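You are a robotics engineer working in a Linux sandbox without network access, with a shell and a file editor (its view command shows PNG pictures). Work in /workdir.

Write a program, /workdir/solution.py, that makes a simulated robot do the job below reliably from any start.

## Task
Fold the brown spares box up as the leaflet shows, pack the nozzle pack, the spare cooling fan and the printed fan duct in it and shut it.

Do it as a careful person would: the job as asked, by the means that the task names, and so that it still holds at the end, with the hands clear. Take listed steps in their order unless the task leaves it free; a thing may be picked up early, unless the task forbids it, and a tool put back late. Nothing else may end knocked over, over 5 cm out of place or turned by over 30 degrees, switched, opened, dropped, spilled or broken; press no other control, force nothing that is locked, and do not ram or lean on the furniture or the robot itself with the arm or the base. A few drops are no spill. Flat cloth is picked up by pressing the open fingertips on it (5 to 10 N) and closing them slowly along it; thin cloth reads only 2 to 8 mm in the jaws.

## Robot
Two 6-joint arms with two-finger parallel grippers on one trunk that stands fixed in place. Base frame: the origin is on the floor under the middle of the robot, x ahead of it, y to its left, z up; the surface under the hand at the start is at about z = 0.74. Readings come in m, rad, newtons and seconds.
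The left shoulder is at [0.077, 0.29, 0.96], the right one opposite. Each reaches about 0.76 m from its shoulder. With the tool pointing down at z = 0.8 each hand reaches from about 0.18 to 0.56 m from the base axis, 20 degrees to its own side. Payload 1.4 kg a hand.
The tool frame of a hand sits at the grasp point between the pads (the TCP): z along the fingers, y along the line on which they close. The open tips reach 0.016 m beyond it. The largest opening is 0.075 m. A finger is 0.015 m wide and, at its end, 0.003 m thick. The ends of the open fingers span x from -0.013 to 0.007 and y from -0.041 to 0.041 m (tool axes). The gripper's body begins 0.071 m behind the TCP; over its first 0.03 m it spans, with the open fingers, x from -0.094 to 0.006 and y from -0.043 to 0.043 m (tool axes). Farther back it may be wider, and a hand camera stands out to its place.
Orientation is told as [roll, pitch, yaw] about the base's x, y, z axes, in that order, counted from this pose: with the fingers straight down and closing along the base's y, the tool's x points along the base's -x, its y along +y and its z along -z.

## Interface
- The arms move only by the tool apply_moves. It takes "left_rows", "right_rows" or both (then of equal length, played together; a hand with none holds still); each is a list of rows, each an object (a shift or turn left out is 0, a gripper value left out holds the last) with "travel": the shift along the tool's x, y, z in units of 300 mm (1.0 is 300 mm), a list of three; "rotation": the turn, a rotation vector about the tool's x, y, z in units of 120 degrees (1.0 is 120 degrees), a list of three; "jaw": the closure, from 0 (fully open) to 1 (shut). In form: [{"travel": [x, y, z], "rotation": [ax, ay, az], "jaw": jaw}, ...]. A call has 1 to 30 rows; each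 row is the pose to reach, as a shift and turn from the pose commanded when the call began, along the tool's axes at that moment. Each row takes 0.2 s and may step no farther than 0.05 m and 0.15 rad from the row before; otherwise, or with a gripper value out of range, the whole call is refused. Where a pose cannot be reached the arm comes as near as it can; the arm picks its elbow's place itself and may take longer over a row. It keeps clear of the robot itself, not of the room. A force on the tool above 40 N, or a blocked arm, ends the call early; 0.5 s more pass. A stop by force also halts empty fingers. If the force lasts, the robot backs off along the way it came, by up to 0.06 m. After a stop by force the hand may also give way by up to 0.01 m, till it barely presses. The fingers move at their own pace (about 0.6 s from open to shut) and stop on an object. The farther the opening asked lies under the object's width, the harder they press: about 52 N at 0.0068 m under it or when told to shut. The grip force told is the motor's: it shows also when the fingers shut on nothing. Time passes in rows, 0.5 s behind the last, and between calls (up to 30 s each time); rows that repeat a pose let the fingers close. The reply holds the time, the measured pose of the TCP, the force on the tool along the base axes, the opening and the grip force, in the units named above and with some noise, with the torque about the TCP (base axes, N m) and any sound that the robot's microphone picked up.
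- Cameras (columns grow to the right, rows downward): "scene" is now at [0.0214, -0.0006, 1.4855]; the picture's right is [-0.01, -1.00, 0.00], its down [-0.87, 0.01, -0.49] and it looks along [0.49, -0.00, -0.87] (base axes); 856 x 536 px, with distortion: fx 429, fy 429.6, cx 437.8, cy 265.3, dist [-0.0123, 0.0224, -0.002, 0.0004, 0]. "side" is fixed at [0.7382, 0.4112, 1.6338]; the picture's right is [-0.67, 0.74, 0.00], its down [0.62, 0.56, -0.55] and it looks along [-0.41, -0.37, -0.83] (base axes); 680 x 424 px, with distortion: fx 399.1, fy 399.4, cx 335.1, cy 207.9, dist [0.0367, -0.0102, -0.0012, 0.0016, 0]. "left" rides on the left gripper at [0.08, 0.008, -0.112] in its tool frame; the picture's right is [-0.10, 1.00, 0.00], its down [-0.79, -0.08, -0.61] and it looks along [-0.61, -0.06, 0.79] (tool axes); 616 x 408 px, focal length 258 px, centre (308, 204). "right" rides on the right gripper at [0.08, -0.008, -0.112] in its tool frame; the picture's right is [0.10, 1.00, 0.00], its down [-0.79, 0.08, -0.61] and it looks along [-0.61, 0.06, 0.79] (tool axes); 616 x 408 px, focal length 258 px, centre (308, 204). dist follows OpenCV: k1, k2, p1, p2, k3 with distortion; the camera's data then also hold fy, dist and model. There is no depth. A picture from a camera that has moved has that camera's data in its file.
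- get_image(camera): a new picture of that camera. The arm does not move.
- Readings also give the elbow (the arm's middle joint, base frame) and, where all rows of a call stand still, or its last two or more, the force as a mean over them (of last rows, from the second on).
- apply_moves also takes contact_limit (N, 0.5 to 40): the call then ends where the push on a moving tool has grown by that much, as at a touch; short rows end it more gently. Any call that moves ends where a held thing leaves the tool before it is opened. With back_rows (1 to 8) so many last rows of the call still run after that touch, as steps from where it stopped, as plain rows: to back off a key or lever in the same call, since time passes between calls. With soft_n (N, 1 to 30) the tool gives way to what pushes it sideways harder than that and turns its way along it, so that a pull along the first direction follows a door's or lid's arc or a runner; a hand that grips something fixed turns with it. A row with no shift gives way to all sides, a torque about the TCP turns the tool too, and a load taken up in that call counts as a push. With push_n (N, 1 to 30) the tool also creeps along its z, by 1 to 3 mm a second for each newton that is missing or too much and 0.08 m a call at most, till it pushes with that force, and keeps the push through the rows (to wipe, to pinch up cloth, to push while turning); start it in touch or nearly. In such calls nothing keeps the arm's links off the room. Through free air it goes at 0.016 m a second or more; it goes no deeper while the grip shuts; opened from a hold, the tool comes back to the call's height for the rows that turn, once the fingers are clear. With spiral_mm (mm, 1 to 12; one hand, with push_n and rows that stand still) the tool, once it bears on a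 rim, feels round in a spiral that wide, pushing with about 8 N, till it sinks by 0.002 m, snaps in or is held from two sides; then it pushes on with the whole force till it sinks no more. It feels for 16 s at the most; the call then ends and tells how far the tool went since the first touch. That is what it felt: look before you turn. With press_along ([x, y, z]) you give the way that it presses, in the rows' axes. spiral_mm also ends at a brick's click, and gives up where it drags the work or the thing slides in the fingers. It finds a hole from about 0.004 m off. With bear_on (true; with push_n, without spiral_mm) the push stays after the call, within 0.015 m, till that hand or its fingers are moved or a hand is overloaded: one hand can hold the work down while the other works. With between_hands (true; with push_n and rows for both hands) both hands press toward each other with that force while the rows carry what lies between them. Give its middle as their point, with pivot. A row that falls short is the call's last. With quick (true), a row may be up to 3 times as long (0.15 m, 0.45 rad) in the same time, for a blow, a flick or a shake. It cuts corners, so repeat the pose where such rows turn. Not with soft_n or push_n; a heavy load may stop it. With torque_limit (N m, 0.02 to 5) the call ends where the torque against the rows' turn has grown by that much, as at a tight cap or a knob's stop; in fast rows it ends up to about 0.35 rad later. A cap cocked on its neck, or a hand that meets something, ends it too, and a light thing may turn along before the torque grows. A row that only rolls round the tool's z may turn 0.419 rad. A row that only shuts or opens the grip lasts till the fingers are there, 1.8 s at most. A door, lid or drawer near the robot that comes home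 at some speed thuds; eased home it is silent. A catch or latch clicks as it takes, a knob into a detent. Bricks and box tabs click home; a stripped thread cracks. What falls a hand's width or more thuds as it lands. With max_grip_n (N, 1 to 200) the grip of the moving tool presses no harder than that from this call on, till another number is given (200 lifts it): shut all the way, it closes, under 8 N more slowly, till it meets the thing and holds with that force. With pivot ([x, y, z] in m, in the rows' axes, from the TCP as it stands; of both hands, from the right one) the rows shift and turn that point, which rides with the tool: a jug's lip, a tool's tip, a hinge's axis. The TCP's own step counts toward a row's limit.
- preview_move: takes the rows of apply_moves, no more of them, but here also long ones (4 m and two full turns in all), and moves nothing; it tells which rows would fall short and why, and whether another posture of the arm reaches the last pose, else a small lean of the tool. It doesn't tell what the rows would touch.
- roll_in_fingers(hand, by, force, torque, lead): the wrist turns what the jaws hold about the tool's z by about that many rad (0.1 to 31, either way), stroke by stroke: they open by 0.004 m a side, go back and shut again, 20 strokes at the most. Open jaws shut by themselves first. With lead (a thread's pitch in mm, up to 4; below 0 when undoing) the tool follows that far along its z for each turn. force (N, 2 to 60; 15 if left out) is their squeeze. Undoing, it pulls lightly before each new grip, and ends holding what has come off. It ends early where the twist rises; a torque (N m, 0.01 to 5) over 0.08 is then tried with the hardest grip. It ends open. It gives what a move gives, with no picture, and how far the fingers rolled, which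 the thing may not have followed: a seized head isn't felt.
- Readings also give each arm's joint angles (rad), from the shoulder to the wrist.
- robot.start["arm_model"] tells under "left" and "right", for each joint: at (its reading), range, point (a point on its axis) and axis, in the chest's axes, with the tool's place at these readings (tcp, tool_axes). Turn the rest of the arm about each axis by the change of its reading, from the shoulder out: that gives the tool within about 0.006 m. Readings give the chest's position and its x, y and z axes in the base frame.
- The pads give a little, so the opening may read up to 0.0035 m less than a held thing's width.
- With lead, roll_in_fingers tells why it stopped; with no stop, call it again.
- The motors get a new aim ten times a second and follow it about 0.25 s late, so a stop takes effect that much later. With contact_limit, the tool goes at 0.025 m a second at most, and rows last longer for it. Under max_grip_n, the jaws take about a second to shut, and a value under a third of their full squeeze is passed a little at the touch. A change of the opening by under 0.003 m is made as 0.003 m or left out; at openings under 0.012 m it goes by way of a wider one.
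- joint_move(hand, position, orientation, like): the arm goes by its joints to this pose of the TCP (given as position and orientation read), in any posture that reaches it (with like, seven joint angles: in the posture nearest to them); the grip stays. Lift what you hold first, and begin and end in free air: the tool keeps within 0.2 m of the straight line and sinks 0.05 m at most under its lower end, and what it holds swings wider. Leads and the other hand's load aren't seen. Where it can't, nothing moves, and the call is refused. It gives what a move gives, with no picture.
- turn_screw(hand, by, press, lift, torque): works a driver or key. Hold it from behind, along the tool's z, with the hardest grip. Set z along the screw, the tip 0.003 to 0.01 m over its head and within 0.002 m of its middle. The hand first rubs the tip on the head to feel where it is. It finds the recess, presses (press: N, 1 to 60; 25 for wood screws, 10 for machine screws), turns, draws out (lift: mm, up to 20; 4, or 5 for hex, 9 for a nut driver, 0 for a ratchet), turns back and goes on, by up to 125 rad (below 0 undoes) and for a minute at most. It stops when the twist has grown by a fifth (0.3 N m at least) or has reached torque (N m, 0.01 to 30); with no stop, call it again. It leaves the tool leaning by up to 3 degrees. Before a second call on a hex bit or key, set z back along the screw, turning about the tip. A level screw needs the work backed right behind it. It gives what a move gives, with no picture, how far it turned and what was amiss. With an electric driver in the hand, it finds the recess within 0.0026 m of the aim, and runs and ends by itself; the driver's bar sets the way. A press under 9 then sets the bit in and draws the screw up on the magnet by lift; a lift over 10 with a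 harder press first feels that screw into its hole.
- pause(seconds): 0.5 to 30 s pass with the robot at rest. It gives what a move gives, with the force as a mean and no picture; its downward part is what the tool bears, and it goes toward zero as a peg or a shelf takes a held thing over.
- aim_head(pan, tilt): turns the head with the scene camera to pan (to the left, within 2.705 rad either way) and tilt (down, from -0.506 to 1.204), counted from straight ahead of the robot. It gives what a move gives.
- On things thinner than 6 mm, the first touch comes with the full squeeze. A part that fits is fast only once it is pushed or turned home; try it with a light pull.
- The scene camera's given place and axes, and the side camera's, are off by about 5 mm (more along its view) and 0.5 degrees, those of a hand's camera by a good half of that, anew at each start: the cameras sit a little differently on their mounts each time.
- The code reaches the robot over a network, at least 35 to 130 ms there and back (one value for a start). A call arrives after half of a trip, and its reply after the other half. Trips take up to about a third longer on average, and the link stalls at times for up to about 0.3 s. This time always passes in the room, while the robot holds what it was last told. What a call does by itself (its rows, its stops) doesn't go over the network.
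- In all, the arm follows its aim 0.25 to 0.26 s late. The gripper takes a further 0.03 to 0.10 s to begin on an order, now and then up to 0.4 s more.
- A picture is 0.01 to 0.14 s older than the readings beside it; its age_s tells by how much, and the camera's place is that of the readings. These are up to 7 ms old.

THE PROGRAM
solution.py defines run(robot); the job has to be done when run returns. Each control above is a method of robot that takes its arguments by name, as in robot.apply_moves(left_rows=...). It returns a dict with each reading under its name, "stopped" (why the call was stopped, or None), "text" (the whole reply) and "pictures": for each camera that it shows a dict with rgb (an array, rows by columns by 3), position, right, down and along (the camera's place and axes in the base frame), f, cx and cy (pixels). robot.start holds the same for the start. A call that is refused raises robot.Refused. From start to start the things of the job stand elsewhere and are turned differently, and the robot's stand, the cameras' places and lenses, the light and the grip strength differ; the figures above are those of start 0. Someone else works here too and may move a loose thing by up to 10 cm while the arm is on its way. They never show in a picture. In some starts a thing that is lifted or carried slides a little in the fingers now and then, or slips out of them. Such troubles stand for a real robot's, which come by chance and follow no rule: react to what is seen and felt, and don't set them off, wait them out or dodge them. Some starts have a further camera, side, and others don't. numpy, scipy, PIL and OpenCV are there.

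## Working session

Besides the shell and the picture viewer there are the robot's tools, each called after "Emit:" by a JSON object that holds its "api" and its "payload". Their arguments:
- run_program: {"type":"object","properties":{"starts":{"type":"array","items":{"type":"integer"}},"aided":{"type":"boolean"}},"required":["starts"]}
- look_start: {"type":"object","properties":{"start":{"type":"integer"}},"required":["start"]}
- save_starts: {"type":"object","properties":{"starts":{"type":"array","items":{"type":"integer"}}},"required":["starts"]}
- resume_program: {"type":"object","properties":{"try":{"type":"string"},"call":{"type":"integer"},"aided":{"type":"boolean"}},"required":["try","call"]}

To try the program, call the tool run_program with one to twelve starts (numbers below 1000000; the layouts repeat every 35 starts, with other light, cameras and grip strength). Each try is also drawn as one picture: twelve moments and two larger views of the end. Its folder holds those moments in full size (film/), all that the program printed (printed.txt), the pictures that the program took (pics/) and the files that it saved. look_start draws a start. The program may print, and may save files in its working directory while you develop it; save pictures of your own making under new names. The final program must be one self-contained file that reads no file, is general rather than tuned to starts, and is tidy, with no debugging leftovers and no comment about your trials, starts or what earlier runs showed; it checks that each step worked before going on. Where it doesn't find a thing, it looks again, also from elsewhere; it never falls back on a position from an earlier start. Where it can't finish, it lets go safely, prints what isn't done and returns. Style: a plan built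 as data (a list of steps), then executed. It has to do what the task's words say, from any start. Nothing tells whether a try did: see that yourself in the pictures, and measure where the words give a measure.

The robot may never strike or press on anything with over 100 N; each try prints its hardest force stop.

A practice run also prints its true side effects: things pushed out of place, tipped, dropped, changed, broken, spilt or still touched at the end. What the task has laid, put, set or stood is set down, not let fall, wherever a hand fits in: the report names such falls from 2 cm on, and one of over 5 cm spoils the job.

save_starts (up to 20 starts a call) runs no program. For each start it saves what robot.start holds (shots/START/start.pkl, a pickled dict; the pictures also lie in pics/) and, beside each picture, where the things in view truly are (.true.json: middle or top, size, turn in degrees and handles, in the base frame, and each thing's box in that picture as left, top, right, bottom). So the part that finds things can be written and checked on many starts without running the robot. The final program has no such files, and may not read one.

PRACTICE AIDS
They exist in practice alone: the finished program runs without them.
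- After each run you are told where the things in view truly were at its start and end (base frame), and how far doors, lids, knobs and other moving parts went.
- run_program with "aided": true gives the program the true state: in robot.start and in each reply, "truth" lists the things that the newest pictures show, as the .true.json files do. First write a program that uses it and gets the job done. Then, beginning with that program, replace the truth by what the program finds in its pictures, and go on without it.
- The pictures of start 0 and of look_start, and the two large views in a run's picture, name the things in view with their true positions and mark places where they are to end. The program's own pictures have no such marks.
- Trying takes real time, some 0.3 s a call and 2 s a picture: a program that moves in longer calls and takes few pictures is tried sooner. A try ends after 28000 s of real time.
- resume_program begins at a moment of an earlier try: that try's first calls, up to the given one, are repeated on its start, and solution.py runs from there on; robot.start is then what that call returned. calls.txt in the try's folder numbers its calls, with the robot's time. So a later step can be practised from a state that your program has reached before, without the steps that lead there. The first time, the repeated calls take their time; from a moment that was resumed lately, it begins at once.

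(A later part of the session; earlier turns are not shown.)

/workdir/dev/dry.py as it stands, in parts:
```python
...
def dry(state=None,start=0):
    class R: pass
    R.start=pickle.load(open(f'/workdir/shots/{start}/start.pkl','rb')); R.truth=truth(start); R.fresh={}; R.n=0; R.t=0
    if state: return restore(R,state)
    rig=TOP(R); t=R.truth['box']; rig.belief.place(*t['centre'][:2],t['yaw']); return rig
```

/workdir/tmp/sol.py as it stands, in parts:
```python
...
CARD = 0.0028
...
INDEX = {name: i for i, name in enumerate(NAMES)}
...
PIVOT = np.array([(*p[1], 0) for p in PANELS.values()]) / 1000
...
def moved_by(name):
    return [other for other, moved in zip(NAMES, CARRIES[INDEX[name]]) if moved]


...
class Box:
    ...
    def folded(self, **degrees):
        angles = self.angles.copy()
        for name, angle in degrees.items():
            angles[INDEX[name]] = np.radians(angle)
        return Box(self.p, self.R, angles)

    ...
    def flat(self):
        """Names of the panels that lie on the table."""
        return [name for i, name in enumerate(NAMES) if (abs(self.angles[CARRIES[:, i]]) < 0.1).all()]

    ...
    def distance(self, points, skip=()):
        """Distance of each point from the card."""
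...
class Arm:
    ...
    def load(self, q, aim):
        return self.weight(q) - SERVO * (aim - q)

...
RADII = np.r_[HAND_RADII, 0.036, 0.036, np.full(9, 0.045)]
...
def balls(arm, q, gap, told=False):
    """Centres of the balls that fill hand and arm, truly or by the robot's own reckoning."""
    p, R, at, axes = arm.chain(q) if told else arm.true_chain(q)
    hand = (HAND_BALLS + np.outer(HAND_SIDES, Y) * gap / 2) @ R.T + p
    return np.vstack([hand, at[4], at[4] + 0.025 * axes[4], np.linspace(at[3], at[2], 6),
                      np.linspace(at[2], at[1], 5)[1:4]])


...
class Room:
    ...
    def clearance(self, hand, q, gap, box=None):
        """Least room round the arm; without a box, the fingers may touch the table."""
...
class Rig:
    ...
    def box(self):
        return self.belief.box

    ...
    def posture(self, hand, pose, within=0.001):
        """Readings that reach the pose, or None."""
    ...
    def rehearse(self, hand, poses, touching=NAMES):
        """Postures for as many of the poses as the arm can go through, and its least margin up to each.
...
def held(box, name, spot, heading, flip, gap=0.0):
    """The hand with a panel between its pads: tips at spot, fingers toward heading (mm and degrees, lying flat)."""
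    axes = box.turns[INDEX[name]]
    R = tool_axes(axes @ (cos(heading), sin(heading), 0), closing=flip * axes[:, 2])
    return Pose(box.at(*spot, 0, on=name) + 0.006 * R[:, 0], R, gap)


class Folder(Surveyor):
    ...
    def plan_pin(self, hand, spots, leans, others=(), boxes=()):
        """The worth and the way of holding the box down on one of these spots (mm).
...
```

```bash
cd /workdir && sed -n 1,400p src/60_fold.py
```

```text
# ---------------------------------------------------------------- folding

SETTING = 10          # seconds for which a crease is held bent


def rest_angle(peak):
    """Where a crease springs back to after it was held at this angle."""
    return max(0.0, 0.61 * peak - 2.3)


def peak_for(rest):
    return (rest + 2.3) / 0.61


def pinch_course(length, start, inset, most_lean, peak):
    """Panel angle, lean of the hand and gap (degrees, mm) while a panel is pinched up.

    One fingertip presses on the card inset mm inside the crease. The other finger takes the panel's edge, and
    the hand leans over so that the edge need not slide on it until the panel is steep enough to do so.
    """
    def edge(angle):
        return np.array([inset + length * cos(angle) + 1.4 * sin(angle), length * sin(angle) - 1.4 * cos(angle) - 1.4])

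    course, height = [], max(edge(start)[1], 0)
    for angle in np.arange(start, peak + 2, 2.0):
        corner = edge(angle)
        lean = np.degrees(np.arctan2(corner[1], corner[0]) - np.arcsin(min(1, height / norm(corner))))
        if lean > most_lean and angle - most_lean < 42:
            break
        lean = min(max([lean, min(angle - 55, 30)] + [row[1] for row in course[-1:]]), most_lean)
        closing = np.array([cos(lean), sin(lean)])
        if corner @ closing < 4:
            break
        across = (inset * sin(angle) + 1.4 + 1.4 * cos(angle)) / sin(angle - lean) if angle > 90 + lean else np.inf
        course.append((angle, lean, across if angle > 90 + lean else corner @ closing))
    return course


def held(box, name, spot, heading, flip, gap=0.0):
    """The hand with a panel between its pads: tips at spot, fingers toward heading (mm and degrees, lying flat)."""
    axes = box.turns[INDEX[name]]
    R = tool_axes(axes @ (cos(heading), sin(heading), 0), closing=flip * axes[:, 2])
    return Pose(box.at(*spot, 0, on=name) + 0.006 * R[:, 0], R, gap)


class Folder(Surveyor):
    """Folds single creases."""

    def __init__(self, robot):
        super().__init__(robot)
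        self.lane = None      # how far inside the table's edge the box has to lie at least, and its best x and y
        self.tried = []       # pinches made; one that has to be made again is made in another way if it can be

    def plan_pinch(self, hand, name, length, start, insets, peak, places, leans):
        """The way of pinching that gets the panel farthest: inset, place along the crease, finger, pitch, lean."""
        ways, touching = [], moved_by(name)
        for inset, along, inner, pitch in product(insets, places, (1, -1), (0, -15, -30)):
            pose = partial(self.pinch_pose, Crease(self.box, name, along), inset, inner, pitch)
            for lean in leans:
                course = pinch_course(length, start, inset, lean, peak)
                rows = course[:-1:8] + course[-1:]
                wide = pose((0, rows[0][1], rows[0][2] + 12), 22, 0.3 * (start < 9))
                ease = self.ease(hand, [wide] + [pose(row, 22) for row in rows], touching)
                if ease:
                    score = min(course[-1][0], peak) + 40 * min(ease, 0.3) - abs(pitch) / 5 - abs(along) / 20
                    score -= 15 * self.tried.count((name, round(start / 15), inner, pitch))
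                    ways.append((score - abs(inset - insets[0]) / 3, inset, along, inner, pitch, lean))
                    break
        if not ways:
            raise OutOfReach(f"the {hand} arm does not reach the {name}")
        return max(ways)[1:]

    @staticmethod
    def pinch_pose(crease, inset, inner, pitch, row, press=0.0, share=0.0, brace=0.0):
        """The hand presses (N), with a share of that on the outer finger, and braces inward so as not to slip."""
        angle, lean, gap = row
        force = -press * (crease.up + np.interp(angle, (80, 120), (0, brace)) * crease.out)
        return Pose(crease.at(-inset, 0, 1.4), crease.astride(90 + lean, inner, pitch), min(gap / 1000, OPEN), inner,
                    force, np.cross(crease.way(lean) * share * gap / 1000, force))

    def pinch(self, hand, name, length, peak, insets, places=(0,), steepest=60):
        """One stroke that bends a panel up from card that lies on the table; returns the angle reached."""
        start = max(0.0, self.box[name])
        leans = [lean for lean in (60, 50, 45, 40, 35, 30, 25, 20) if lean <= min(steepest, 45 if start < 9 else 60)]
        inset, along, inner, pitch, lean = self.plan_pinch(hand, name, length, start, insets, peak, places, leans)
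        course = pinch_course(length, start, inset, lean, peak)
        brace = min(0.3, 0.1 * sum(way[0] == name and way[1] > 4 for way in self.tried))
        self.tried.append((name, round(start / 15), inner, pitch))
        log('  pinch',name,f'start {start:.0f} inset {inset:.0f} b{brace:.1f}',along,inner,pitch,lean,np.round(course[-1]))

        def pose(row, *load):
            return self.pinch_pose(crease, inset, inner, pitch, row, *load, brace=brace)

        def extent(box):
            alike = [panel for panel in moved_by(name) if abs(AXIS[INDEX[panel]] @ AXIS[INDEX[name]]) > 0.5]
            corners = np.vstack([box.corners(panel) for panel in alike])
            return ((corners - crease.origin) @ np.column_stack([crease.out, crease.up])).max(0) * 1000

        crease = Crease(self.box, name, along)
        width, height = extent(self.box)
        wide = (*course[0][:2], max(course[0][2], inset + width) + 12)
        aside = crease.out * max(0, wide[2] - 75) / 1000
        over = crease.up * (height + 22) / 1000 + aside
        self.go(hand, pose(wide).changed(over))
        self.look(hand)
        crease = Crease(self.box, name, along)
        flat = 0.2 * (start < 9)
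        self.belief.unsettle(name)
        self.follow(0.005, **{hand: [pose(wide).changed(over), pose(wide).changed(0.005 * crease.up + aside),
                                     pose(wide).changed(0.003 * crease.up), pose(wide).changed(-0.001 * crease.up),
                                     pose(wide, 22, 1.5 * flat)]})
        self.follow(0.002, 10, 0.006, **{hand: [pose(course[0], 22, flat)] * 3})
        trace('bite',self,hand)
        rest, lean = rest_angle(course[-1][0]), course[-1][1]
        width, height = extent(self.box.folded(**{name: rest}))
        loose = (rest, 0.4 * lean, min(74, inset + max(width, 0) + 14))
        away = pose(loose).changed(crease.up * (max(height, length) + 15) / 1000)
        try:
            self.follow(0.006, 10, 0.005, **{hand: [pose(row, 22) for row in course[2:-1:3] + course[-1:]]})
            trace('bent',self,hand)
            self.wait(SETTING)
            eased = (0, lean, max(course[-1][2] + 6, 1000 * self.arms[hand].gap + 2))
            self.follow(**{hand: [pose(eased, 15), pose(loose, 12), pose(loose), away]})
        except Setback:
            eased = self.goal[hand].by(inner).changed(0.004 * crease.up, gap=OPEN)
            self.follow(**{hand: [eased, away.changed(0.01 * Z, gap=OPEN)]})
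        trace('off',self,hand)
        self.belief.loosen(0.006, 2)
        if course[-1][0] > 130:
            self.belief.expect(10, **{ear: self.box[ear] for ear in moved_by(name)[1:]})
        return course[-1][0]

    def raise_panel(self, hand, name, length, rest, enough, inside=(3, 45), beyond=10, **options):
        """Pinch a panel up till it stays at an angle of enough or more, aiming at rest."""
        for _ in range(8):
            start = max(0.0, self.box[name])
            if start >= enough:
                return
            beyond += 6 * (start > enough - 12)
            inset = inside[0] if start < 9 else np.clip(63 - length * cos(start), *inside)
            insets = [inset] + [inset - less for less in (8, 16) if inset - less > inside[0]]
            peak = peak_for(rest) + beyond if rest < 92 or start > 50 else 105
            peak = self.pinch(hand, name, length, peak, insets, **options)
            self.gauge(hand, name, min(start, 60), max(start, rest_angle(peak - 0.8 * beyond)))
        if self.box[name] < enough:
            raise Setback(f"the {name} does not stay up")

    def grip_card(self, hand, wide, shut):
        """Move in on a panel with the fingers apart and shut them on its faces."""
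        self.follow(0.005, **{hand: [wide.changed(-0.03 * wide.R[:, 2]), wide]})
        self.follow(0.004, **{hand: [shut] * 3})
        trace('grip %.1f' % (self.arms[hand].gap*1e3),self,hand)
        if not 0.0007 < self.arms[hand].gap < 0.005:
            raise Setback("the fingers have missed the card")

    def plan_ear(self, hand, name, peak, holds):
        """The grip on an ear's faces that turns it farthest, its angles and the arm's postures."""
        sx, sy = np.sign(PIVOT[INDEX[name], :2])
        ways, start = [], self.box[name]
        for pitch, flip in product((0, 12, -12, 24, -24), (1, -1)):
            grip = (sx * 117, sy * 106), 90 + 90 * sx + pitch, flip
            for first in start + np.array([0, 12, 24, 30, 36]):
                angles = np.linspace(first, peak, int((peak - first) / 8) + 2)
                poses = [held(self.box.folded(**{name: a}), name, *grip, CARD) for a in angles]
                postures, margins = self.rehearse(hand, poses, moved_by(name))
                if len(postures) > 2:
                    room = min(self.plan_pin(OTHER[hand], *holds, postures[::3])[0], 0.3)
                    angles = angles[:len(postures)]
                    score = angles[-1] + 20 * min(margins[-1], 0.3) - (first - start) / 4 - abs(pitch) / 5
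                    ways.append((score + 30 * room + 1000 * min(room, 0), -len(ways), grip, angles, postures))
                    break
        if not ways:
            raise OutOfReach(f"the {hand} arm does not reach the {name}")
        return max(ways)[2:]

    def bend_ear(self, hand, name, peak):
        """Grip an ear by its faces and turn it inward while the other hand holds the box; returns the angle reached."""
        side, sx = "side" + name[-1], np.sign(PIVOT[INDEX[name], 0])
        holds = [(-sx * 55, -92, 1.4), (-sx * 72, -100, 1.4)], (-35, -45, -20)

        def pose(angle, gap=0.0, back=0.0, upright=True):
            there = held(self.box.folded(**{name: angle, side: 88 if upright else self.box[side]}), name, *grip, gap)
            return there.changed(-back * there.R[:, 2], force=-2 * Z * (upright and not gap))

        for _ in range(3):
            start = self.box[name]
            grip, angles, postures = self.plan_ear(hand, name, peak, holds)
            log('  bend',name,fm(np.hstack(grip)),np.round(angles[[0,-1]]))
            wide = 0.028 + (angles[0] - start) / 900
            self.go(hand, pose(angles[0], wide, 0.035, False))
            self.look(hand, suspects=[name])
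            if abs(self.box[name] - start) < 7:
                break
        self.pin(OTHER[hand], holds[0], 10, holds[1], postures[::3])
        self.look(hand)
        self.grip_card(hand, pose(angles[0], wide, upright=False), pose(angles[0], upright=False))
        self.belief.unsettle(name)
        self.follow(**{hand: [pose(angle) for angle in angles]})
        trace('bent',self,'lr')
        if self.arms[hand].gap < 0.0007:
            raise Slipped(f"the {name} has left the fingers")
        self.wait(SETTING)
        rest = max(rest_angle(angles[-1]), angles[0])
        self.follow(**{hand: [pose(angle) for angle in np.linspace(angles[-1], rest, 6)]})
        self.follow(**{hand: [pose(rest, 0.024)] * 3 + [pose(rest, 0.024, 0.035)]})
        self.unpin(OTHER[hand])
        self.park(OTHER[hand])
        trace('off',self,hand)
        self.belief.loosen(0.005, 2, 3)
        return angles[-1]

    def fold_ear(self, hand, name):
        for _ in range(4):
            rest = max(self.box[name], rest_angle(self.bend_ear(hand, name, peak_for(92))))
            if self.gauge(hand, name, rest - 17, rest) > 82:
                return
        raise Setback(f"the {name} does not stay in")

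    def box_course(self):
        """The box on its way to lying square in its lane, within easy reach and clear of board and leaflet."""
        box, (inside, x, y) = self.box, self.lane
        middle = box.at(*BLANK_MIDDLE)
        rim = np.einsum("nij,nj->ni", box.turns[EDGE_PANEL], EDGE_POINT) + box.shifts[EDGE_PANEL]
        rim = (rim[::4] - middle) @ box.R
        xs, ys = self.table_edge + np.arange(inside, 0.3, 0.01), np.arange(0.08, 0.42, 0.01)
        grid, course = np.array(list(product(xs, ys, [middle[2]]))), []
        handy = np.array([x, y + BLANK_MIDDLE[1] / 1000, middle[2]])
        for yaw in np.linspace(box.yaw, 0, int(abs(box.yaw) / 10) + 2)[1:]:
            R = about(Z, yaw)
            room = [block_distance(grid[:, None] + rim @ R.T, *self.room.blocks[name]) for name in ("board", "leaflet")]
            cost = norm((grid - handy) * (2, 1, 0)) + 30 * np.maximum(0.025 - np.min(room, (0, 2)), 0)
            course.append(Box(grid[cost.argmin()] - R @ BLANK_MIDDLE / 1000, R, box.angles))
        return course

    def sliding(self, course, name, along, pitch, flip):
        """The poses of a hand that has a side between its pads and takes the box along the course."""
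        sx = AWAY[INDEX[name], 0]
        return [held(box, name, (sx * 119, along), 90 + 90 * sx + pitch, flip) for box in [self.box] + course]

    def plan_slide(self, hand, course):
        """The grip on a raised side that gets farthest along the course, and through how many poses it gets."""
        def worth(way):
            postures, margins = self.rehearse(hand, self.sliding(course, *way)) if self.box[way[0]] > 25 else ((), ())
            return len(postures) + min(margins[-1], 0.4) - abs(way[2]) / 300 - abs(way[1]) / 600 if postures else 0

        way = max(product(("sideL", "sideR"), (0, 25, -25), (0, 20, -20, 35, -35), (1, -1)), key=worth)
        return way, int(worth(way) + 0.2)

    def slide_box(self, hand, course):
        """Grip a raised side and take the box along as much of the course as the arm can; returns whether it could."""
        way, count = self.plan_slide(hand, course)
        log('  slide',way,count,len(course),fm(course[-1].p,1e3))
        if count < 2:
            return False

        def opened(pose, back):
            return pose.changed(-back * pose.R[:, 2], gap=0.03)

        self.go(hand, opened(self.sliding(course, *way)[0], 0.04))
        self.look(hand)
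        stroke = self.sliding(course, *way)[:count]
        self.grip_card(hand, opened(stroke[0], 0), stroke[0])
        self.follow(0.006, **{hand: [pose.changed(force=-Z) for pose in stroke[1:]]})
        trace('slid',self,hand)
        self.follow(**{hand: [opened(stroke[-1], 0)] * 3 + [opened(stroke[-1], 0.04)]})
        self.belief.place(*course[count - 2].p[:2], course[count - 2].yaw, 0.008, 4)
        self.look(hand)
        trace('off',self,hand)
        return True

    def raise_handle(self, hand):
        """Raise a side, or raise it farther, for the hand to slide the box by."""
        handy = self.arms[hand].points[0] + 0.38 * X
        for name in sorted(("sideL", "sideR"), key=lambda s: norm(Crease(self.box, s).origin - handy) - self.box[s]):
            start = self.box[name]
            with suppress(OutOfReach):
                self.raise_panel(hand, name, 49.2, 89, 60 if start < 50 else 80, beyond=6, places=(0, 25, -25))
            if self.box[name] > max(40, start):
                return
        raise Setback(f"the {hand} arm gets no hold on either side")

    def lay_box(self, hand, *lane):
        self.lane = lane
        for _ in range(8):
            course = self.box_course()
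            if abs(self.box.yaw) < 5 and (abs(course[-1].p - self.box.p) < (0.012, 0.03, 1)).all():
                return
            if not self.slide_box(hand, course):
                self.raise_handle(hand)
        raise Setback("the box does not slide into place")

    def pin_pose(self, spot, yaw, lean, pitch):
        return Pose(self.box.at(*spot), self.box.R @ about(X, -lean) @ about(Z, yaw) @ about(Y, pitch) @ DOWN, 0.0)

    def plan_pin(self, hand, spots, leans, others=(), boxes=()):
        """The worth and the way of holding the box down on one of these spots (mm).

        The hand leans toward the lid by one of leans. It stays clear of the other arm in the postures others,
        and of the box as it will be in boxes.
        """
        arm, others = self.arms[hand], [(q, 0.04) for q in others]

        def worth(way):
            there = self.pin_pose(*way).changed(0.003 * Z)
            postures, margins = self.rehearse(hand, [there], ())
            if not postures:
                return -2
            q, (_, yaw, lean, pitch) = postures[0], way
            points, strain = balls(arm, q, 0.0), arm.straining(q, there.tip, -10 * Z, np.zeros(3))
            aloof = norm(points - there.tip) > 0.02
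            room = min([self.room.clearance(hand, q, 0.0), self.room.apart(hand, q, 0.0, others, strain)]
                       + [(box.distance(points) - RADII)[aloof].min() + 0.01 for box in boxes])
            awkward = abs(pitch) + abs(lean - leans[0]) + abs(yaw) / 5
            return min(margins[0], 0.3) + 20 * min(room, 0.02) - awkward / 300

        return max((worth(way), way) for way in product(spots, range(-135, 181, 45), leans, (0, -15, -30, 15)))

    def pin(self, hand, spots, push, leans, others=(), boxes=()):
        """Hold the box down with the shut fingertips."""
        worth, way = self.plan_pin(hand, spots, leans, [*others, self.arms[OTHER[hand]].q], boxes)
        log('  pin',way,round(worth,2))
        if worth < -0.05:
            raise OutOfReach(f"the {hand} hand finds no place to hold the box down")
        aside = 0.0
        for _ in range(4):
            self.go(hand, self.pin_pose(*way).changed(0.04 * Z))
            self.look(hand, share=0.3)
            there = self.pin_pose(*way).changed(aside * self.box.R[:, 1])
            self.follow(0.005, **{hand: [there.changed(0.015 * Z), there.changed(-0.002 * Z),
                                         there.changed(force=-push * Z)]})
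            trace('pinned',self,hand)
            here = self.here(hand).changed(gap=0.0)
            if here.tip[2] > there.tip[2] - 0.012:
                return
            aside -= 0.003 * np.sign((here.tip - there.tip) @ self.box.R[:, 1])
            self.goal[hand] = here
            self.follow(0.005, **{hand: here.changed(0.09 * Z)})
            self.belief.loosen(0.006, 2)
        raise Setback(f"the {hand} hand slips off the box")

    def unpin(self, hand):
        there = self.goal[hand].changed(force=(0, 0, 0))
        self.follow(0.005, **{hand: [there, there.changed(0.02 * Z), there.changed(0.03 * Z - 0.04 * there.R[:, 2])]})

    def staple(self, hand):
        """Push the front wall upright with one finger, roll its inner wall down with the other and squeeze them."""
        wall = min(self.box["front"], 60)

        def poses(finger, lean, pitch):
            crease, out = Crease(self.box, "front", -15), []
            for w in (wall - 12, wall, 65, 77, 89):
                tilt, over = np.interp(w, (53, 89), (38, 28)), np.interp(w, (53, 89), (0.008, 0.012))
                tip = crease.at(55.6, w, -1.4) - over * crease.way(max(w, 90 - tilt))
                out.append(Pose(tip, crease.astride(90 - tilt, finger, pitch), 0.034, -finger))
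            for top, inner, reach, tilt, gap, inward, down in ((0, 112, 29, 28, 0.035, 2, 2),
                                                               (0, 128, 33, (28 + lean) / 2, 0.034, 1, 5),
                                                               (20, 132, 36, lean, 0.023, 0, 7)):
                tip = self.box.folded(front=89, top=top, inner=inner).at(-15, -124.7 - reach, -1.4, on="inner")
                R = crease.astride(90 - tilt, finger, pitch)
                out.append(Pose(tip, R, gap, finger, self.box.R @ (0, inward, -down)))
            out.append(Pose(crease.at(18, 90, 3), R, 0.008, force=-4 * Z))
            return [out[0].changed(0.06 * crease.way(52))] + out

        way = max(product((1, -1), (0, 10, 20), (-45, -35)),
                  key=lambda w: min(self.ease(hand, poses(*w)), 0.3) - w[1] / 100)
        log('  staple',way,self.ease(hand, poses(*way)))
        self.go(hand, poses(*way)[0].changed(gap=0.05))
        self.look(hand)
        stroke = poses(*way)
        self.belief.unsettle("front", "top", "inner")
        self.follow(**{hand: stroke[:2]})
        for pose in stroke[2:-4]:
            self.insist(hand, pose, 4, 0.003)
            trace('wall '+fm(self.box.R.T@self.goal[hand].force,1,1),self,hand)
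        self.follow(0.002, **{hand: stroke[-4:-2]})
        trace('tuck',self,hand)
        self.wait(1)
        self.follow(0.002, **{hand: stroke[-2:]})
        trace('close',self,hand)
        self.follow(0.003, bite=0.009, **{hand: [stroke[-1]] * 3})
        self.wait(3)
        trace('squeeze',self,hand)
        self.unpin(OTHER[hand])
        loose = stroke[-1].changed(-0.004 * Z, gap=0.014, force=(0, 0, 0))
        self.follow(0.002, **{hand: [self.here(hand).changed(gap=0.014), loose]})
        trace('loose',self,hand)
        self.belief.expect(3, sideL=89, sideR=89, fearL=90, fearR=90)
        self.belief.expect(4, **STAPLED)

    def press_ridge(self, hand):
        """Press the top of the roll down with the slanted edge of the shut fingers."""
        other = self.arms[OTHER[hand]]

        def pose(along, heading, lean):
            toward = self.box.R @ (cos(heading), sin(heading), 0)
            R = tool_axes(-Z * cos(lean) - toward * sin(lean), camera=-toward)
            return Pose(self.box.at(along, -63.5, 54), R, 0.0)

        def worth(way):
            postures, margins = self.rehearse(hand, [pose(*way)], ("front", "top", "inner", "fearL", "fearR"))
```

```bash
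cd /workdir && for r in runs/09[79]*; do echo "$(basename $r | cut -c10-) $(awk '/-- 12 /,/== mark 12/' $r/log.txt | grep -e 'bend fearR' -e ' grip ' | cut -c1-62 | tr '\n' ' ' | cut -c1-200)"; done; cat src/90_plan.py | sed -n 60,159p; cat src/99_run.py
```

```text
115   bend fearR 117,-106,180,1 [  0. 155.] 181 grip 2.0 l:87,-112,28 e 0,0,-2 dR 0,-0,-0 F 0,0,1 g2/60 |  
118   bend fearR 117,-106,180,1 [  2. 155.] 175 grip 2.2 l:86,-111,30 e -0,1,-1 dR -0,0,-0 F 1,-1,2 g2/57  
122 
123   bend fearR 117,-106,180,1 [  5. 155.] 163 grip 2.1 l:83,-112,27 e -1,0,-4 dR 0,0,0 F -1,0,-0 g2/52 | 
124   bend fearR 117,-106,180,1 [  7. 155.] 189 grip 2.0 l:82,-112,28 e -1,-0,-3 dR 0,0,0 F -1,1,0 g2/60 | 
126   bend fearR 117,-106,180,1 [ -3. 155.] 143 grip 2.0 l:86,-113,29 e -0,-1,-2 dR -0,-0,-0 F -2,0,0 g2/5 
127   bend fearR 117,-106,180,1 [  4. 155.] 143 grip 2.1 l:83,-111,28 e 0,0,-2 dR -0,-0,0 F -1,-0,-1 g2/54 
129   bend fearR 117,-106,180,1 [ -6. 155.] 185 grip 2.1 l:93,-109,27 e -0,2,-3 dR 0,0,0 F 0,0,1 g2/56 | b 
130   bend fearR 117,-106,180,1 [  7. 155.] 150 grip 2.1 l:79,-113,28 e -2,-1,-3 dR 0,0,-0 F -2,1,-0 g2/52 
131   bend fearR 117,-106,180,1 [ -3. 155.] 134 grip 2.0 l:91,-111,29 e 1,1,-2 dR -0,-0,0 F -1,0,-1 g2/54  
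132   bend fearR 117,-106,180,1 [  0. 155.] 178 grip 2.0 l:89,-110,28 e -0,2,-2 dR -0,-0,0 F 1,0,-1 g2/60  
133   bend fearR 117,-106,180,1 [ -3. 155.] 177 grip 2.2 l:91,-112,30 e -1,-1,-0 dR 0,-0,-0 F -3,1,0 g2/58 
122   bend fearR 117,-106,156,-1 [30. 54.] 181 grip 0.0 l:85,-95,35 e 3,1,-2 dR -0,-0,-0 F -1,2,-0 g0/40  201 grip 2.1 l:-92,7,31 e -2,1,-2 dR 0,1,-0 F -1,0,-0 g2/52 |    bend fearR 117,-106,156,1 [ 30. 1
134   bend fearR 117,-106,180,1 [  3. 155.] 166 grip 2.1 l:84,-113,27 e -2,-1,-3 dR 0,0,-0 F -3,-0,-1 g2/5 
135   bend fearR 117,-106,180,1 [  2. 155.] 142 grip 2.2 l:86,-109,28 e 2,3,-2 dR -0,-0,0 F -0,0,2 g2/52 | 
136   bend fearR 117,-106,180,1 [  0. 155.] 142 grip 2.2 l:86,-114,29 e -0,-2,-1 dR -0,-0,-0 F -2,1,0 g2/5 
137   bend fearR 117,-106,180,1 [  1. 155.] 156 grip 2.2 l:86,-111,28 e -0,1,-3 dR -0,0,0 F -3,2,-0 g2/50  
138   bend fearR 117,-106,180,1 [  0. 155.] 148 grip 2.2 l:87,-111,27 e -1,1,-3 dR 0,0,-0 F -2,1,0 g2/56 | 
139   bend fearR 117,-106,180,1 [ -1. 155.] 148 grip 2.0 l:91,-111,24 e 0,1,-6 dR 0,-0,0 F -2,1,1 g2/51 |  
140   bend fearR 117,-106,180,1 [ -0. 155.] 144 grip 2.1 l:86,-111,29 e -1,1,-1 dR -0,-0,0 F 1,2,1 g2/52 | 
141   bend fearR 117,-106,180,1 [ -5. 155.] 142 grip 2.2 l:90,-112,28 e 0,-0,-3 dR 0,-0,-0 F 0,0,0 g2/56 | 
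142   bend fearR 117,-106,180,1 [  7. 155.] 166 grip 2.3 l:84,-110,28 e 1,2,-2 dR -0,-0,0 F -1,0,1 g2/55 | 
143   bend fearR 117,-106,180,1 [ -6. 155.] 176 grip 2.0 l:91,-110,26 e -1,2,-5 dR 0,0,-0 F 2,-1,-0 g2/60  
144   bend fearR 117,-106,180,1 [  1. 155.] 158 grip 2.1 l:87,-111,27 e 1,1,-3 dR 0,-0,0 F 1,-0,0 g2/51 |  
        return (view.seen & view.shows_card() & plain & ~covered).sum() * view.pitch ** 2

    def shut_lid(self):
        if self.box["back"] + self.box["lid"] < 165:
            self.sweep("left", 66)
            self.tuck_flap("right")
        self.park("left")
        self.view("right")
        self.belief.loosen(0.008, 3)
        outside = self.card_outside(self.look("right", self.guesses([SHUT])))
        log('  outside',round(outside*1e6),fm([self.box['back'],self.box['lid']]))
        if outside > 0.0003:
            self.belief.unsettle("back", "lid")
            raise Setback("the lid is not shut with its wings and flap inside")
        self.park()

    def let_go(self):
        """Take both hands off the work and out of the way; a spare in the fingers stays there."""
        for hand in HANDS:
            here = self.here(hand)
            gap = 0.0 if self.carrying and hand == "right" else min(here.gap + 0.015, OPEN)
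            free = here.changed(0.003 * Z, gap=gap)
            with suppress(Setback):
                self.follow(0.004, HOLD, **{hand: [free] * 3 + [free.changed(-0.04 * free.R[:, 2]), above(free, 0.07)]
                                            if here.tip[2] < TABLE + 0.2 else free})
        self.park()
        if self.arms["right"].gap < 0.012:
            self.carrying = None

    def recover(self, nearer):
        """Let go, find everything anew and put the box back in its lane, or a little nearer than that."""
        self.let_go()
        self.refind_box()
        self.search("leaflet or the board", self.find_surroundings)
        for name in SPARES:
            if name in self.stowed:
                self.note_spare(name, self.box.at(*self.stowed[name][0]), self.box.yaw + self.stowed[name][1])
            elif not (self.carrying and self.carrying[0] == name):
                self.search(name, partial(self.find_spare, name, reach=0.45))
        if self.lane and self.box["lid"] < 50:
            astray = abs(self.box.yaw) > 12 or (abs(self.box_course()[-1].p - self.box.p) > (0.02, 0.04, 1)).any()
            if nearer and not astray:
                self.lane = np.subtract(self.lane, (0.008, 0.012, 0))
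                self.slide_box("left", self.box_course())
            if nearer or astray:
                self.lay_box("left", *self.lane)
                self.park("left")

    def give_up(self):
        with suppress(Setback, self.robot.Refused):
            if self.carrying:
                self.set_spare_down("right", partial(self.halts, "right"))
        with suppress(Setback, self.robot.Refused):
            self.let_go()


PLAN = [
    ("find the things", Job.survey),
    ("gauge the left arm", Job.calibrate, "left"),
    ("look again", Job.survey),
    ("raise one side", Job.raise_handle, "left"),
    ("lay the box ready", Job.lay_box, "left", 0.108, 0.41, 0.21),
    ("clear the way", Job.park, "left"),
    ("gauge the right arm", Job.calibrate, "right"),
    ("raise the near side", Job.raise_side, "left", "sideL"),
    ("raise the far side", Job.raise_side, "left", "sideR"),
    ("crease the inner wall", Job.crease_inner_wall),
    ("draw the box near", Job.lay_box, "left", 0.075, 0.41, 0.21),
    *[("fold an ear in", Job.fold_ear, "left", ear) for ear in ("fearL", "fearR", "bearR", "bearL")],
    ("curl the inner wall", Job.curl_inner_wall),
    ("raise the front wall", Job.raise_front_wall),
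    ("lay the box between the arms", Job.lay_box, "left", 0.105, 0.405, 0.14),
    ("roll the front wall over till its tabs click", Job.lock_roll),
    ("crease the flap", Job.raise_panel, "left", "flap", 39.8, 55, 49),
    *[("fold a wing in", partial(Job.raise_panel, beyond=3, places=(0, 10, -10)), "left", wing, 40.5, 95, 90)
      for wing in ("wingL", "wingR")],
    ("lift the lid", Job.lift_lid, "left"),
    ("stand the back wall up", Job.stand_lid, "left"),
    ("clear the way", Job.park, "left"),
    *[("pack the " + name, Job.pack, "right", name) for name in BERTHS],
    ("shut the lid", Job.shut_lid),
]


def carry_out(job, label, action, *arguments):
    """Take one step of the plan, starting anew from a fresh look after a setback; returns whether it worked."""
    setbacks = []
    while len(setbacks) < 6:
        try:
            if setbacks:
                job.recover(nearer=isinstance(setbacks[-1], OutOfReach))
            action(job, *arguments)
            return True
        except (Setback, job.robot.Refused) as setback:
            print(f"{label}: {setback}")
            setbacks.append(setback)
            setback_log(job,setback)
    return False


def run(robot):
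    job = Job(robot)
    for done, step in enumerate(PLAN):
        if not carry_out(job, *step):
            job.give_up()
            print("Not done: " + "; ".join(label for label, *_ in PLAN[done:]))
            return
    print("The box is folded, packed and shut.")
```

```bash
cd /workdir && cat > tmp/t8.py <<'EOF'
import sys; sys.path.insert(0,'dev')
from dry import *
np.set_printoptions(precision=2,suppress=True,linewidth=200)
for st in ('099_start122:11','099_start134:11'):
    self=dry(st); hand='left'; name='fearR'; peak=155
    print(st,self.box.p,self.box.yaw,self.box['sideR'],self.box['fearR'],self.table_edge,np.degrees(self.arms['left'].errors['zero']),self.arms['left'].errors['foot']*1e3)
    sx, sy = np.sign(PIVOT[INDEX[name], :2]); start=self.box[name]
    holds = [(-sx * 55, -92, 1.4), (-sx * 72, -100, 1.4)], (-35, -45, -20)
    for pitch, flip in product((0, 12, -12, 24, -24), (1,)):
        grip = (sx * 117, sy * 106), 90 + 90 * sx + pitch, flip
        for first in start + np.array([0, 12, 24, 30, 36]):
            angles = np.linspace(first, peak, int((peak - first) / 8) + 2)
            poses = [held(self.box.folded(**{name: a}), name, *grip, CARD) for a in angles]
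            postures, margins = self.rehearse(hand, poses, moved_by(name))
            q=self.posture(hand,poses[0]); a=self.arms[hand]
            print(pitch,flip,round(first),len(postures),len(poses),q,None if q is None else (round(self.room.clearance(hand,q,CARD),4),round((self.box.distance(balls(a,q,CARD),[*moved_by(name),*self.box.flat()])-RADII).min(),4)), self.plan_pin('right',*holds,postures[::3])[0] if len(postures)>2 else '')
            if len(postures)>2: break
print(a.limits)
EOF
python3 tmp/t8.py
```

```text
099_start122:11 [0.4  0.24 0.74] 0.46126094500096015 70.49224655648014 -5.827132007639329 0.30300000000000016 [-0.04  0.81  0.05 -2.33  0.1  -1.03] [ -1.06   1.32   0.86   3.09 -23.86  -0.17]
0 1 -6 0 22 None None 
0 1 6 0 20 None None 
0 1 18 0 19 None None 
0 1 24 0 18 None None 
0 1 30 0 17 None None 
12 1 -6 1 22 [0.18 1.23 0.76 1.47 1.3  1.88] (np.float64(0.0641), np.float64(0.0075)) 
12 1 6 0 20 None None 
12 1 18 0 19 None None 
12 1 24 0 18 None None 
12 1 30 0 17 None None 
-12 1 -6 0 22 None None 
-12 1 6 0 20 None None 
-12 1 18 0 19 None None 
-12 1 24 0 18 None None 
-12 1 30 0 17 None None 
24 1 -6 2 22 [0.12 1.15 0.99 1.28 1.11 1.83] (np.float64(0.0658), np.float64(0.0005)) 
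24 1 6 0 20 [0.11 1.29 0.73 1.49 1.1  1.59] (np.float64(0.0604), np.float64(0.0005)) 
24 1 18 0 19 None None 
24 1 24 0 18 None None 
24 1 30 0 17 None None 
-24 1 -6 0 22 None None 
-24 1 6 0 20 None None 
-24 1 18 0 19 None None 
-24 1 24 0 18 None None 
-24 1 30 0 17 [0.4  1.2  0.73 1.51 1.84 1.44] (np.float64(0.0662), np.float64(0.0287)) 
099_start134:11 [0.41 0.21 0.74] 0.48379404392293124 88.8683272831628 -9.002047346847515 0.29900000000000015 [-0.13  0.39  1.45 -2.24 -2.12 -2.86] [  6.02  -3.75   4.06   0.7  -20.01   7.  ]
0 1 -9 0 22 None None 
0 1 3 21 21 [0.34 0.94 1.24 1.   1.59 1.91] (np.float64(0.0851), np.float64(0.0162)) 0.5251716927624722
12 1 -9 0 22 None None 
12 1 3 19 21 [0.26 0.91 1.34 0.88 1.39 1.84] (np.float64(0.0865), np.float64(0.0075)) 0.5599999999999999
-12 1 -9 0 22 None None 
-12 1 3 21 21 [0.42 1.01 1.08 1.16 1.78 1.99] (np.float64(0.0811), np.float64(0.0216)) -0.009122687382035283
24 1 -9 0 22 [0.2  0.85 1.54 0.63 1.2  2.01] (np.float64(0.0784), np.float64(0.0005)) 
24 1 3 5 21 [0.19 0.92 1.41 0.79 1.18 1.77] (np.float64(0.0781), np.float64(0.0005)) 0.6399999999999999
-24 1 -9 0 22 None None 
-24 1 3 0 21 None None 
-24 1 15 19 19 [0.5  1.02 1.07 1.19 1.99 1.88] (np.float64(0.0803), np.float64(0.0213)) -0.4583956678281463
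[[-2.58 -1.54  0.03 -1.54  0.03 -2.06]
 [ 3.02  2.06  3.05  1.54  3.11  2.06]]
```

```bash
cd /workdir && sed -n 1,60p src/90_plan.py; cat > tmp/t9.py <<'EOF'
import pickle,glob,numpy as np
for r in sorted(glob.glob('runs/09[3-9]*')):
    o=[]
    for m in (10,11,12,13):
        try: d=pickle.load(open(f'{r}/mark_{m}.pkl','rb'))
        except Exception: continue
        T=d['truth']; o.append(f"{T['sideL']['now']:.0f},{T['sideR']['now']:.0f} ({np.degrees(d['box'][2][1]):.0f},{np.degrees(d['box'][2][2]):.0f}) {d['box'][0][0]*1e3:.0f},{d['box'][0][1]*1e3:.0f}")
    if o: print(r[5:],' | '.join(o))
EOF
python3 tmp/t9.py; grep -n "NAMES *=" -B18 src/10_box.py | head -40
```

```text
# ---------------------------------------------------------------- the job

class Job(Packer):

    def raise_side(self, hand, name):
        if self.box[name] < 25:
            self.lay_box(hand, *self.lane)
        self.raise_panel(hand, name, 49.2, 89, 84, beyond=6, places=(0, 20, -20))

    def crease_inner_wall(self, enough=47):
        self.raise_panel("left", "inner", 46.8, 54, enough, (3, 41), 0, places=(0, -15, 15, -30, 30))

    def curl_inner_wall(self):
        for _ in range(4):
            self.crease_inner_wall(44)
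            if self.box["inner"] > 85:
                return
            self.pinch("left", "inner", 46.8, 170, [53], range(-20, 21, 5), 30)
            self.gauge("left", "inner", 32, 93)
        if self.box["inner"] <= 85:
            raise Setback("the inner wall does not curl")

    def raise_front_wall(self, enough=47):
        for _ in range(6):
            start = self.box["front"]
            if start > enough:
                return
            inset = np.interp(start, (0, 26, 33), (12, 16, 22))
            peak = self.pinch("left", "front", 56, 89, [inset], (-20, -25, -15, -30), 50)
            self.belief.expect(6, top=self.box["top"], inner=self.box["inner"])
            self.gauge("left", "front", start, rest_angle(peak))
        if self.box["front"] <= enough:
            raise Setback("the front wall does not stay up")

    def rolled(self):
        return self.box["front"] > 84 and "click" in self.heard

    def lock_roll(self):
        if not self.rolled():
            self.raise_front_wall(42)
            self.pin("left", [(0, 100, 1.4), (0, 150, 1.4), (-40, 150, 1.4)], 10, (15, 0))
            self.heard = ""
            self.staple("right")
            self.press_ridge("left")
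            self.park("right")
            self.view()
            self.belief.loosen(0.006, 2)
            self.look("left", self.guesses(ROLL_CHOICES))
        if not self.rolled():
            raise Setback("the tabs are not in their slots")
        self.belief.lock("front", "top", "inner", "sideL", "sideR", "fearL", "fearR")

    def card_outside(self, camera):
        """The area (m2) over which card shows beyond the outline of the shut box."""
        view = TopView(camera, self.box.at(0, 0, 50), (0.125, 0.11), 0.001, self.room.hides)
        covered = self.box.folded(**SHUT).cast(camera.p, view.points.reshape(-1, 3))[0] >= 0
        covered = view.around(covered.reshape(view.seen.shape), 0.004)
        beneath = camera.p + (view.points - camera.p) * (camera.p[2] - TABLE) / (camera.p - view.middle)[2]
        plain = (block_distance(beneath, *self.room.blocks["board"]) > 0.025) & (beneath[..., 0] > self.table_edge)
        return (view.seen & view.shows_card() & plain & ~covered).sum() * view.pitch ** 2
093_start105 85,88 (85,89) 395,228 | 86,88 (85,90) 386,236 | 86,88 (85,89) 386,238 | 86,88 (87,89) 386,240
093_start106 85,87 (86,88) 404,211 | 88,87 (86,89) 405,210 | 88,88 (88,88) 407,211 | 88,88 (89,88) 408,213
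093_start107 83,87 (84,87) 428,219 | 84,87 (82,89) 429,219 | 84,87 (84,88) 430,219 | 84,87 (85,88) 430,219
093_start108 85,93 (88,94) 404,210 | 86,93 (84,94) 405,210
093_start109 86,92 (87,93) 411,210 | 88,92 (87,94) 410,213
093_start110 84,89 (84,89) 413,207 | 84,88 (83,90) 415,208 | 84,88 (84,88) 416,209 | 84,88 (86,89) 414,210
093_start111 83,85 (84,85) 411,209 | 84,85 (81,86) 413,211 | 84,85 (82,86) 412,209 | 84,85 (84,86) 412,210
093_start125 85,85 (86,85) 409,212 | 86,85 (84,86) 410,214 | 86,88 (85,89) 412,215 | 86,88 (87,89) 410,217
093_start128 83,86 (83,86) 407,209 | 84,84 (82,87) 406,210 | 84,86 (82,87) 407,210 | 84,87 (85,87) 407,212
093_start82 85,85 (85,86) 409,210 | 86,85 (84,88) 409,211 | 86,86 (84,87) 410,211 | 86,86 (87,87) 410,212
093_start84 87,85 (88,86) 419,210 | 87,85 (86,88) 419,211 | 87,86 (87,87) 421,210 | 87,86 (89,87) 421,210
093_start87 82,92 (84,93) 415,207 | 83,92 (81,93) 418,209 | 83,87 (83,88) 421,212 | 83,88 (84,88) 421,213
094_start108 86,90 (86,91) 411,208 | 86,90 (84,91) 412,210 | 86,87 (85,88) 413,209 | 86,88 (89,89) 412,211
094_start109 86,90 (86,90) 411,208 | 87,90 (85,92) 411,210 | 87,88 (86,88) 410,213 | 87,88 (88,89) 411,213
094_start112 88,86 (89,86) 413,210 | 88,86 (87,93) 412,210 | 88,86 (88,87) 413,212 | 88,86 (89,87) 412,212
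094_start113 82,91 (85,91) 410,202 | 83,90 (82,92) 412,206 | 83,88 (82,89) 413,206 | 83,88 (84,89) 412,206
094_start114 83,87 (88,87) 404,213 | 83,87 (81,89) 409,209 | 83,88 (81,88) 411,211 | 83,88 (84,88) 411,213
094_start115 87,82 (86,82) 405,210 | 88,82 (86,86) 405,211 | 88,85 (87,86) 405,211 | 88,86 (90,87) 404,213
094_start116 83,86 (85,86) 414,220 | 84,86 (82,89) 416,219 | 83,86 (83,87) 417,218 | 83,87 (85,87) 418,220
094_start117 90,87 (90,88) 410,213 | 88,87 (87,89) 410,212 | 88,87 (88,88) 410,214 | 88,88 (90,88) 409,212
094_start118 83,89 (83,89) 408,209 | 83,89 (81,89) 409,211 | 83,80 (84,81) 411,212 | 83,89 (85,89) 410,212
094_start119 84,84 (88,85) 419,212 | 84,84 (83,88) 425,213 | 84,85 (84,86) 433,217 | 84,85 (85,86) 434,218
094_start120 83,86 (82,87) 436,213 | 84,86 (82,89) 436,213 | 84,86 (83,87) 439,215 | 84,86 (85,88) 438,216
094_start121 88,85 (88,85) 402,230 | 88,85 (86,90) 401,231 | 88,86 (88,87) 402,231 | 88,86 (89,87) 403,233
097_start115 84,89 (84,89) 403,220 | 86,89 (84,90) 396,230 | 86,89 (85,90) 402,235 | 86,88 (88,89) 402,238
097_start118 89,87 (89,88) 409,212 | 88,87 (86,89) 409,211 | 88,88 (88,88) 412,213 | 88,88 (89,89) 412,215
097_start123 88,87 (88,88) 411,208 | 88,87 (87,89) 410,211 | 88,87 (88,88) 411,212 | 88,87 (90,89) 411,214
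097_start124 85,86 (89,85) 411,213 | 87,86 (86,89) 412,211 | 87,86 (87,87) 410,212 | 87,87 (88,88) 411,213
097_start126 84,93 (84,93) 401,208 | 85,93 (83,95) 403,213 | 85,88 (84,89) 405,214 | 85,88 (86,89) 404,214
097_start127 88,89 (88,90) 410,210 | 88,89 (87,90) 410,211 | 88,88 (88,89) 410,214 | 88,88 (90,89) 409,214
097_start129 86,87 (86,88) 428,212 | 86,86 (85,89) 430,213 | 86,87 (85,88) 431,214 | 86,87 (88,88) 430,214
097_start130 84,87 (83,88) 415,199 | 84,87 (83,89) 412,205 | 84,88 (84,88) 411,206 | 84,88 (86,89) 410,207
097_start131 84,88 (84,89) 411,207 | 84,88 (83,90) 411,206 | 84,88 (84,89) 415,210 | 84,88 (86,89) 413,210
097_start132 89,84 (89,85) 403,210 | 88,84 (87,89) 401,209 | 88,84 (88,85) 404,212 | 88,85 (90,85) 403,216
097_start133 86,85 (86,86) 408,212 | 87,85 (85,88) 409,212 | 87,86 (86,87) 408,213 | 87,86 (88,86) 408,213
099_start122 88,85 (88,87) 419,207 | 88,69 (86,70) 396,241
099_start134 85,86 (86,87) 410,212 | 87,86 (85,89) 412,212 | 87,87 (87,88) 414,213 | 87,88 (88,88) 413,214
099_start135 86,90 (85,91) 420,204 | 86,90 (85,91) 421,207 | 86,88 (86,89) 421,209 | 86,89 (88,89) 421,211
099_start136 83,90 (83,90) 410,209 | 84,90 (82,91) 412,211 | 84,88 (83,89) 412,211 | 84,89 (86,89) 411,214
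099_start137 87,87 (87,88) 411,210 | 89,87 (87,89) 411,210 | 89,88 (89,89) 410,214 | 89,88 (91,88) 410,216
099_start138 84,84 (84,84) 412,210 | 85,84 (83,85) 413,209 | 85,84 (83,85) 412,210 | 85,84 (86,85) 413,211
099_start139 88,84 (88,85) 405,208 | 88,84 (87,88) 404,208 | 88,84 (89,85) 406,207 | 88,84 (90,85) 406,211
099_start140 86,89 (85,90) 407,226 | 86,89 (85,91) 408,228 | 86,88 (86,89) 409,230 | 86,88 (88,89) 408,232
099_start141 84,91 (82,91) 408,208 | 84,91 (82,92) 409,210 | 84,88 (83,89) 410,211 | 84,88 (86,89) 409,213
099_start142 84,86 (84,87) 424,215 | 86,86 (84,89) 421,221 | 86,87 (85,87) 420,221 | 86,87 (87,88) 421,223
099_start143 88,87 (88,88) 417,210 | 88,87 (87,89) 417,213 | 88,87 (88,88) 419,213 | 88,87 (90,88) 417,215
099_start144 83,90 (83,90) 410,210 | 83,90 (81,91) 411,211 | 83,88 (82,88) 411,212 | 83,88 (84,89) 411,214
20-# name: panel it hangs on, middle of its crease, direction away from the crease, outline (mm, lying flat)
21-PANELS = {
22-    "base": (None, (0, 0), (0, 0), whole([(86.5, -69.1), (86.5, 69.2)])),
23-    "sideL": ("base", (-86.5, 0), (-1, 0), mirrored(SIDE)),
24-    "sideR": ("base", (86.5, 0), (1, 0), SIDE),
25-    "fearL": ("sideL", (-112, -65.7), (0, -1), mirrored(FRONT_EAR)),
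26-    "fearR": ("sideR", (112, -65.7), (0, -1), FRONT_EAR),
27-    "bearL": ("sideL", (-112, 65.7), (0, 1), mirrored(BACK_EAR)),
28-    "bearR": ("sideR", (112, 65.7), (0, 1), BACK_EAR),
29-    "front": ("base", (0, -69.1), (0, -1), whole([(86.5, -118), (86.5, -69.1)])),
30-    "top": ("front", (0, -118), (0, -1), whole([(84, -124.7), (84, -118)])),
31-    "inner": ("top", (0, -124.7), (0, -1), whole([(81, -171.5), (84, -124.7)])),
32-    "back": ("base", (0, 69.2), (0, 1), whole([(86.5, 69.2), (86.5, 118.1)])),
33-    "lid": ("back", (0, 118.1), (0, 1), whole([(82.4, 118.1), (82.4, 246.2)])),
34-    "wingL": ("lid", (-82, 182), (-1, 0), mirrored(WING)),
35-    "wingR": ("lid", (82, 182), (1, 0), WING),
36-    "flap": ("lid", (0, 246.2), (0, 1), whole([(77, 246.2), (65.5, 286)])),
37-}
38:NAMES = list(PANELS)
```

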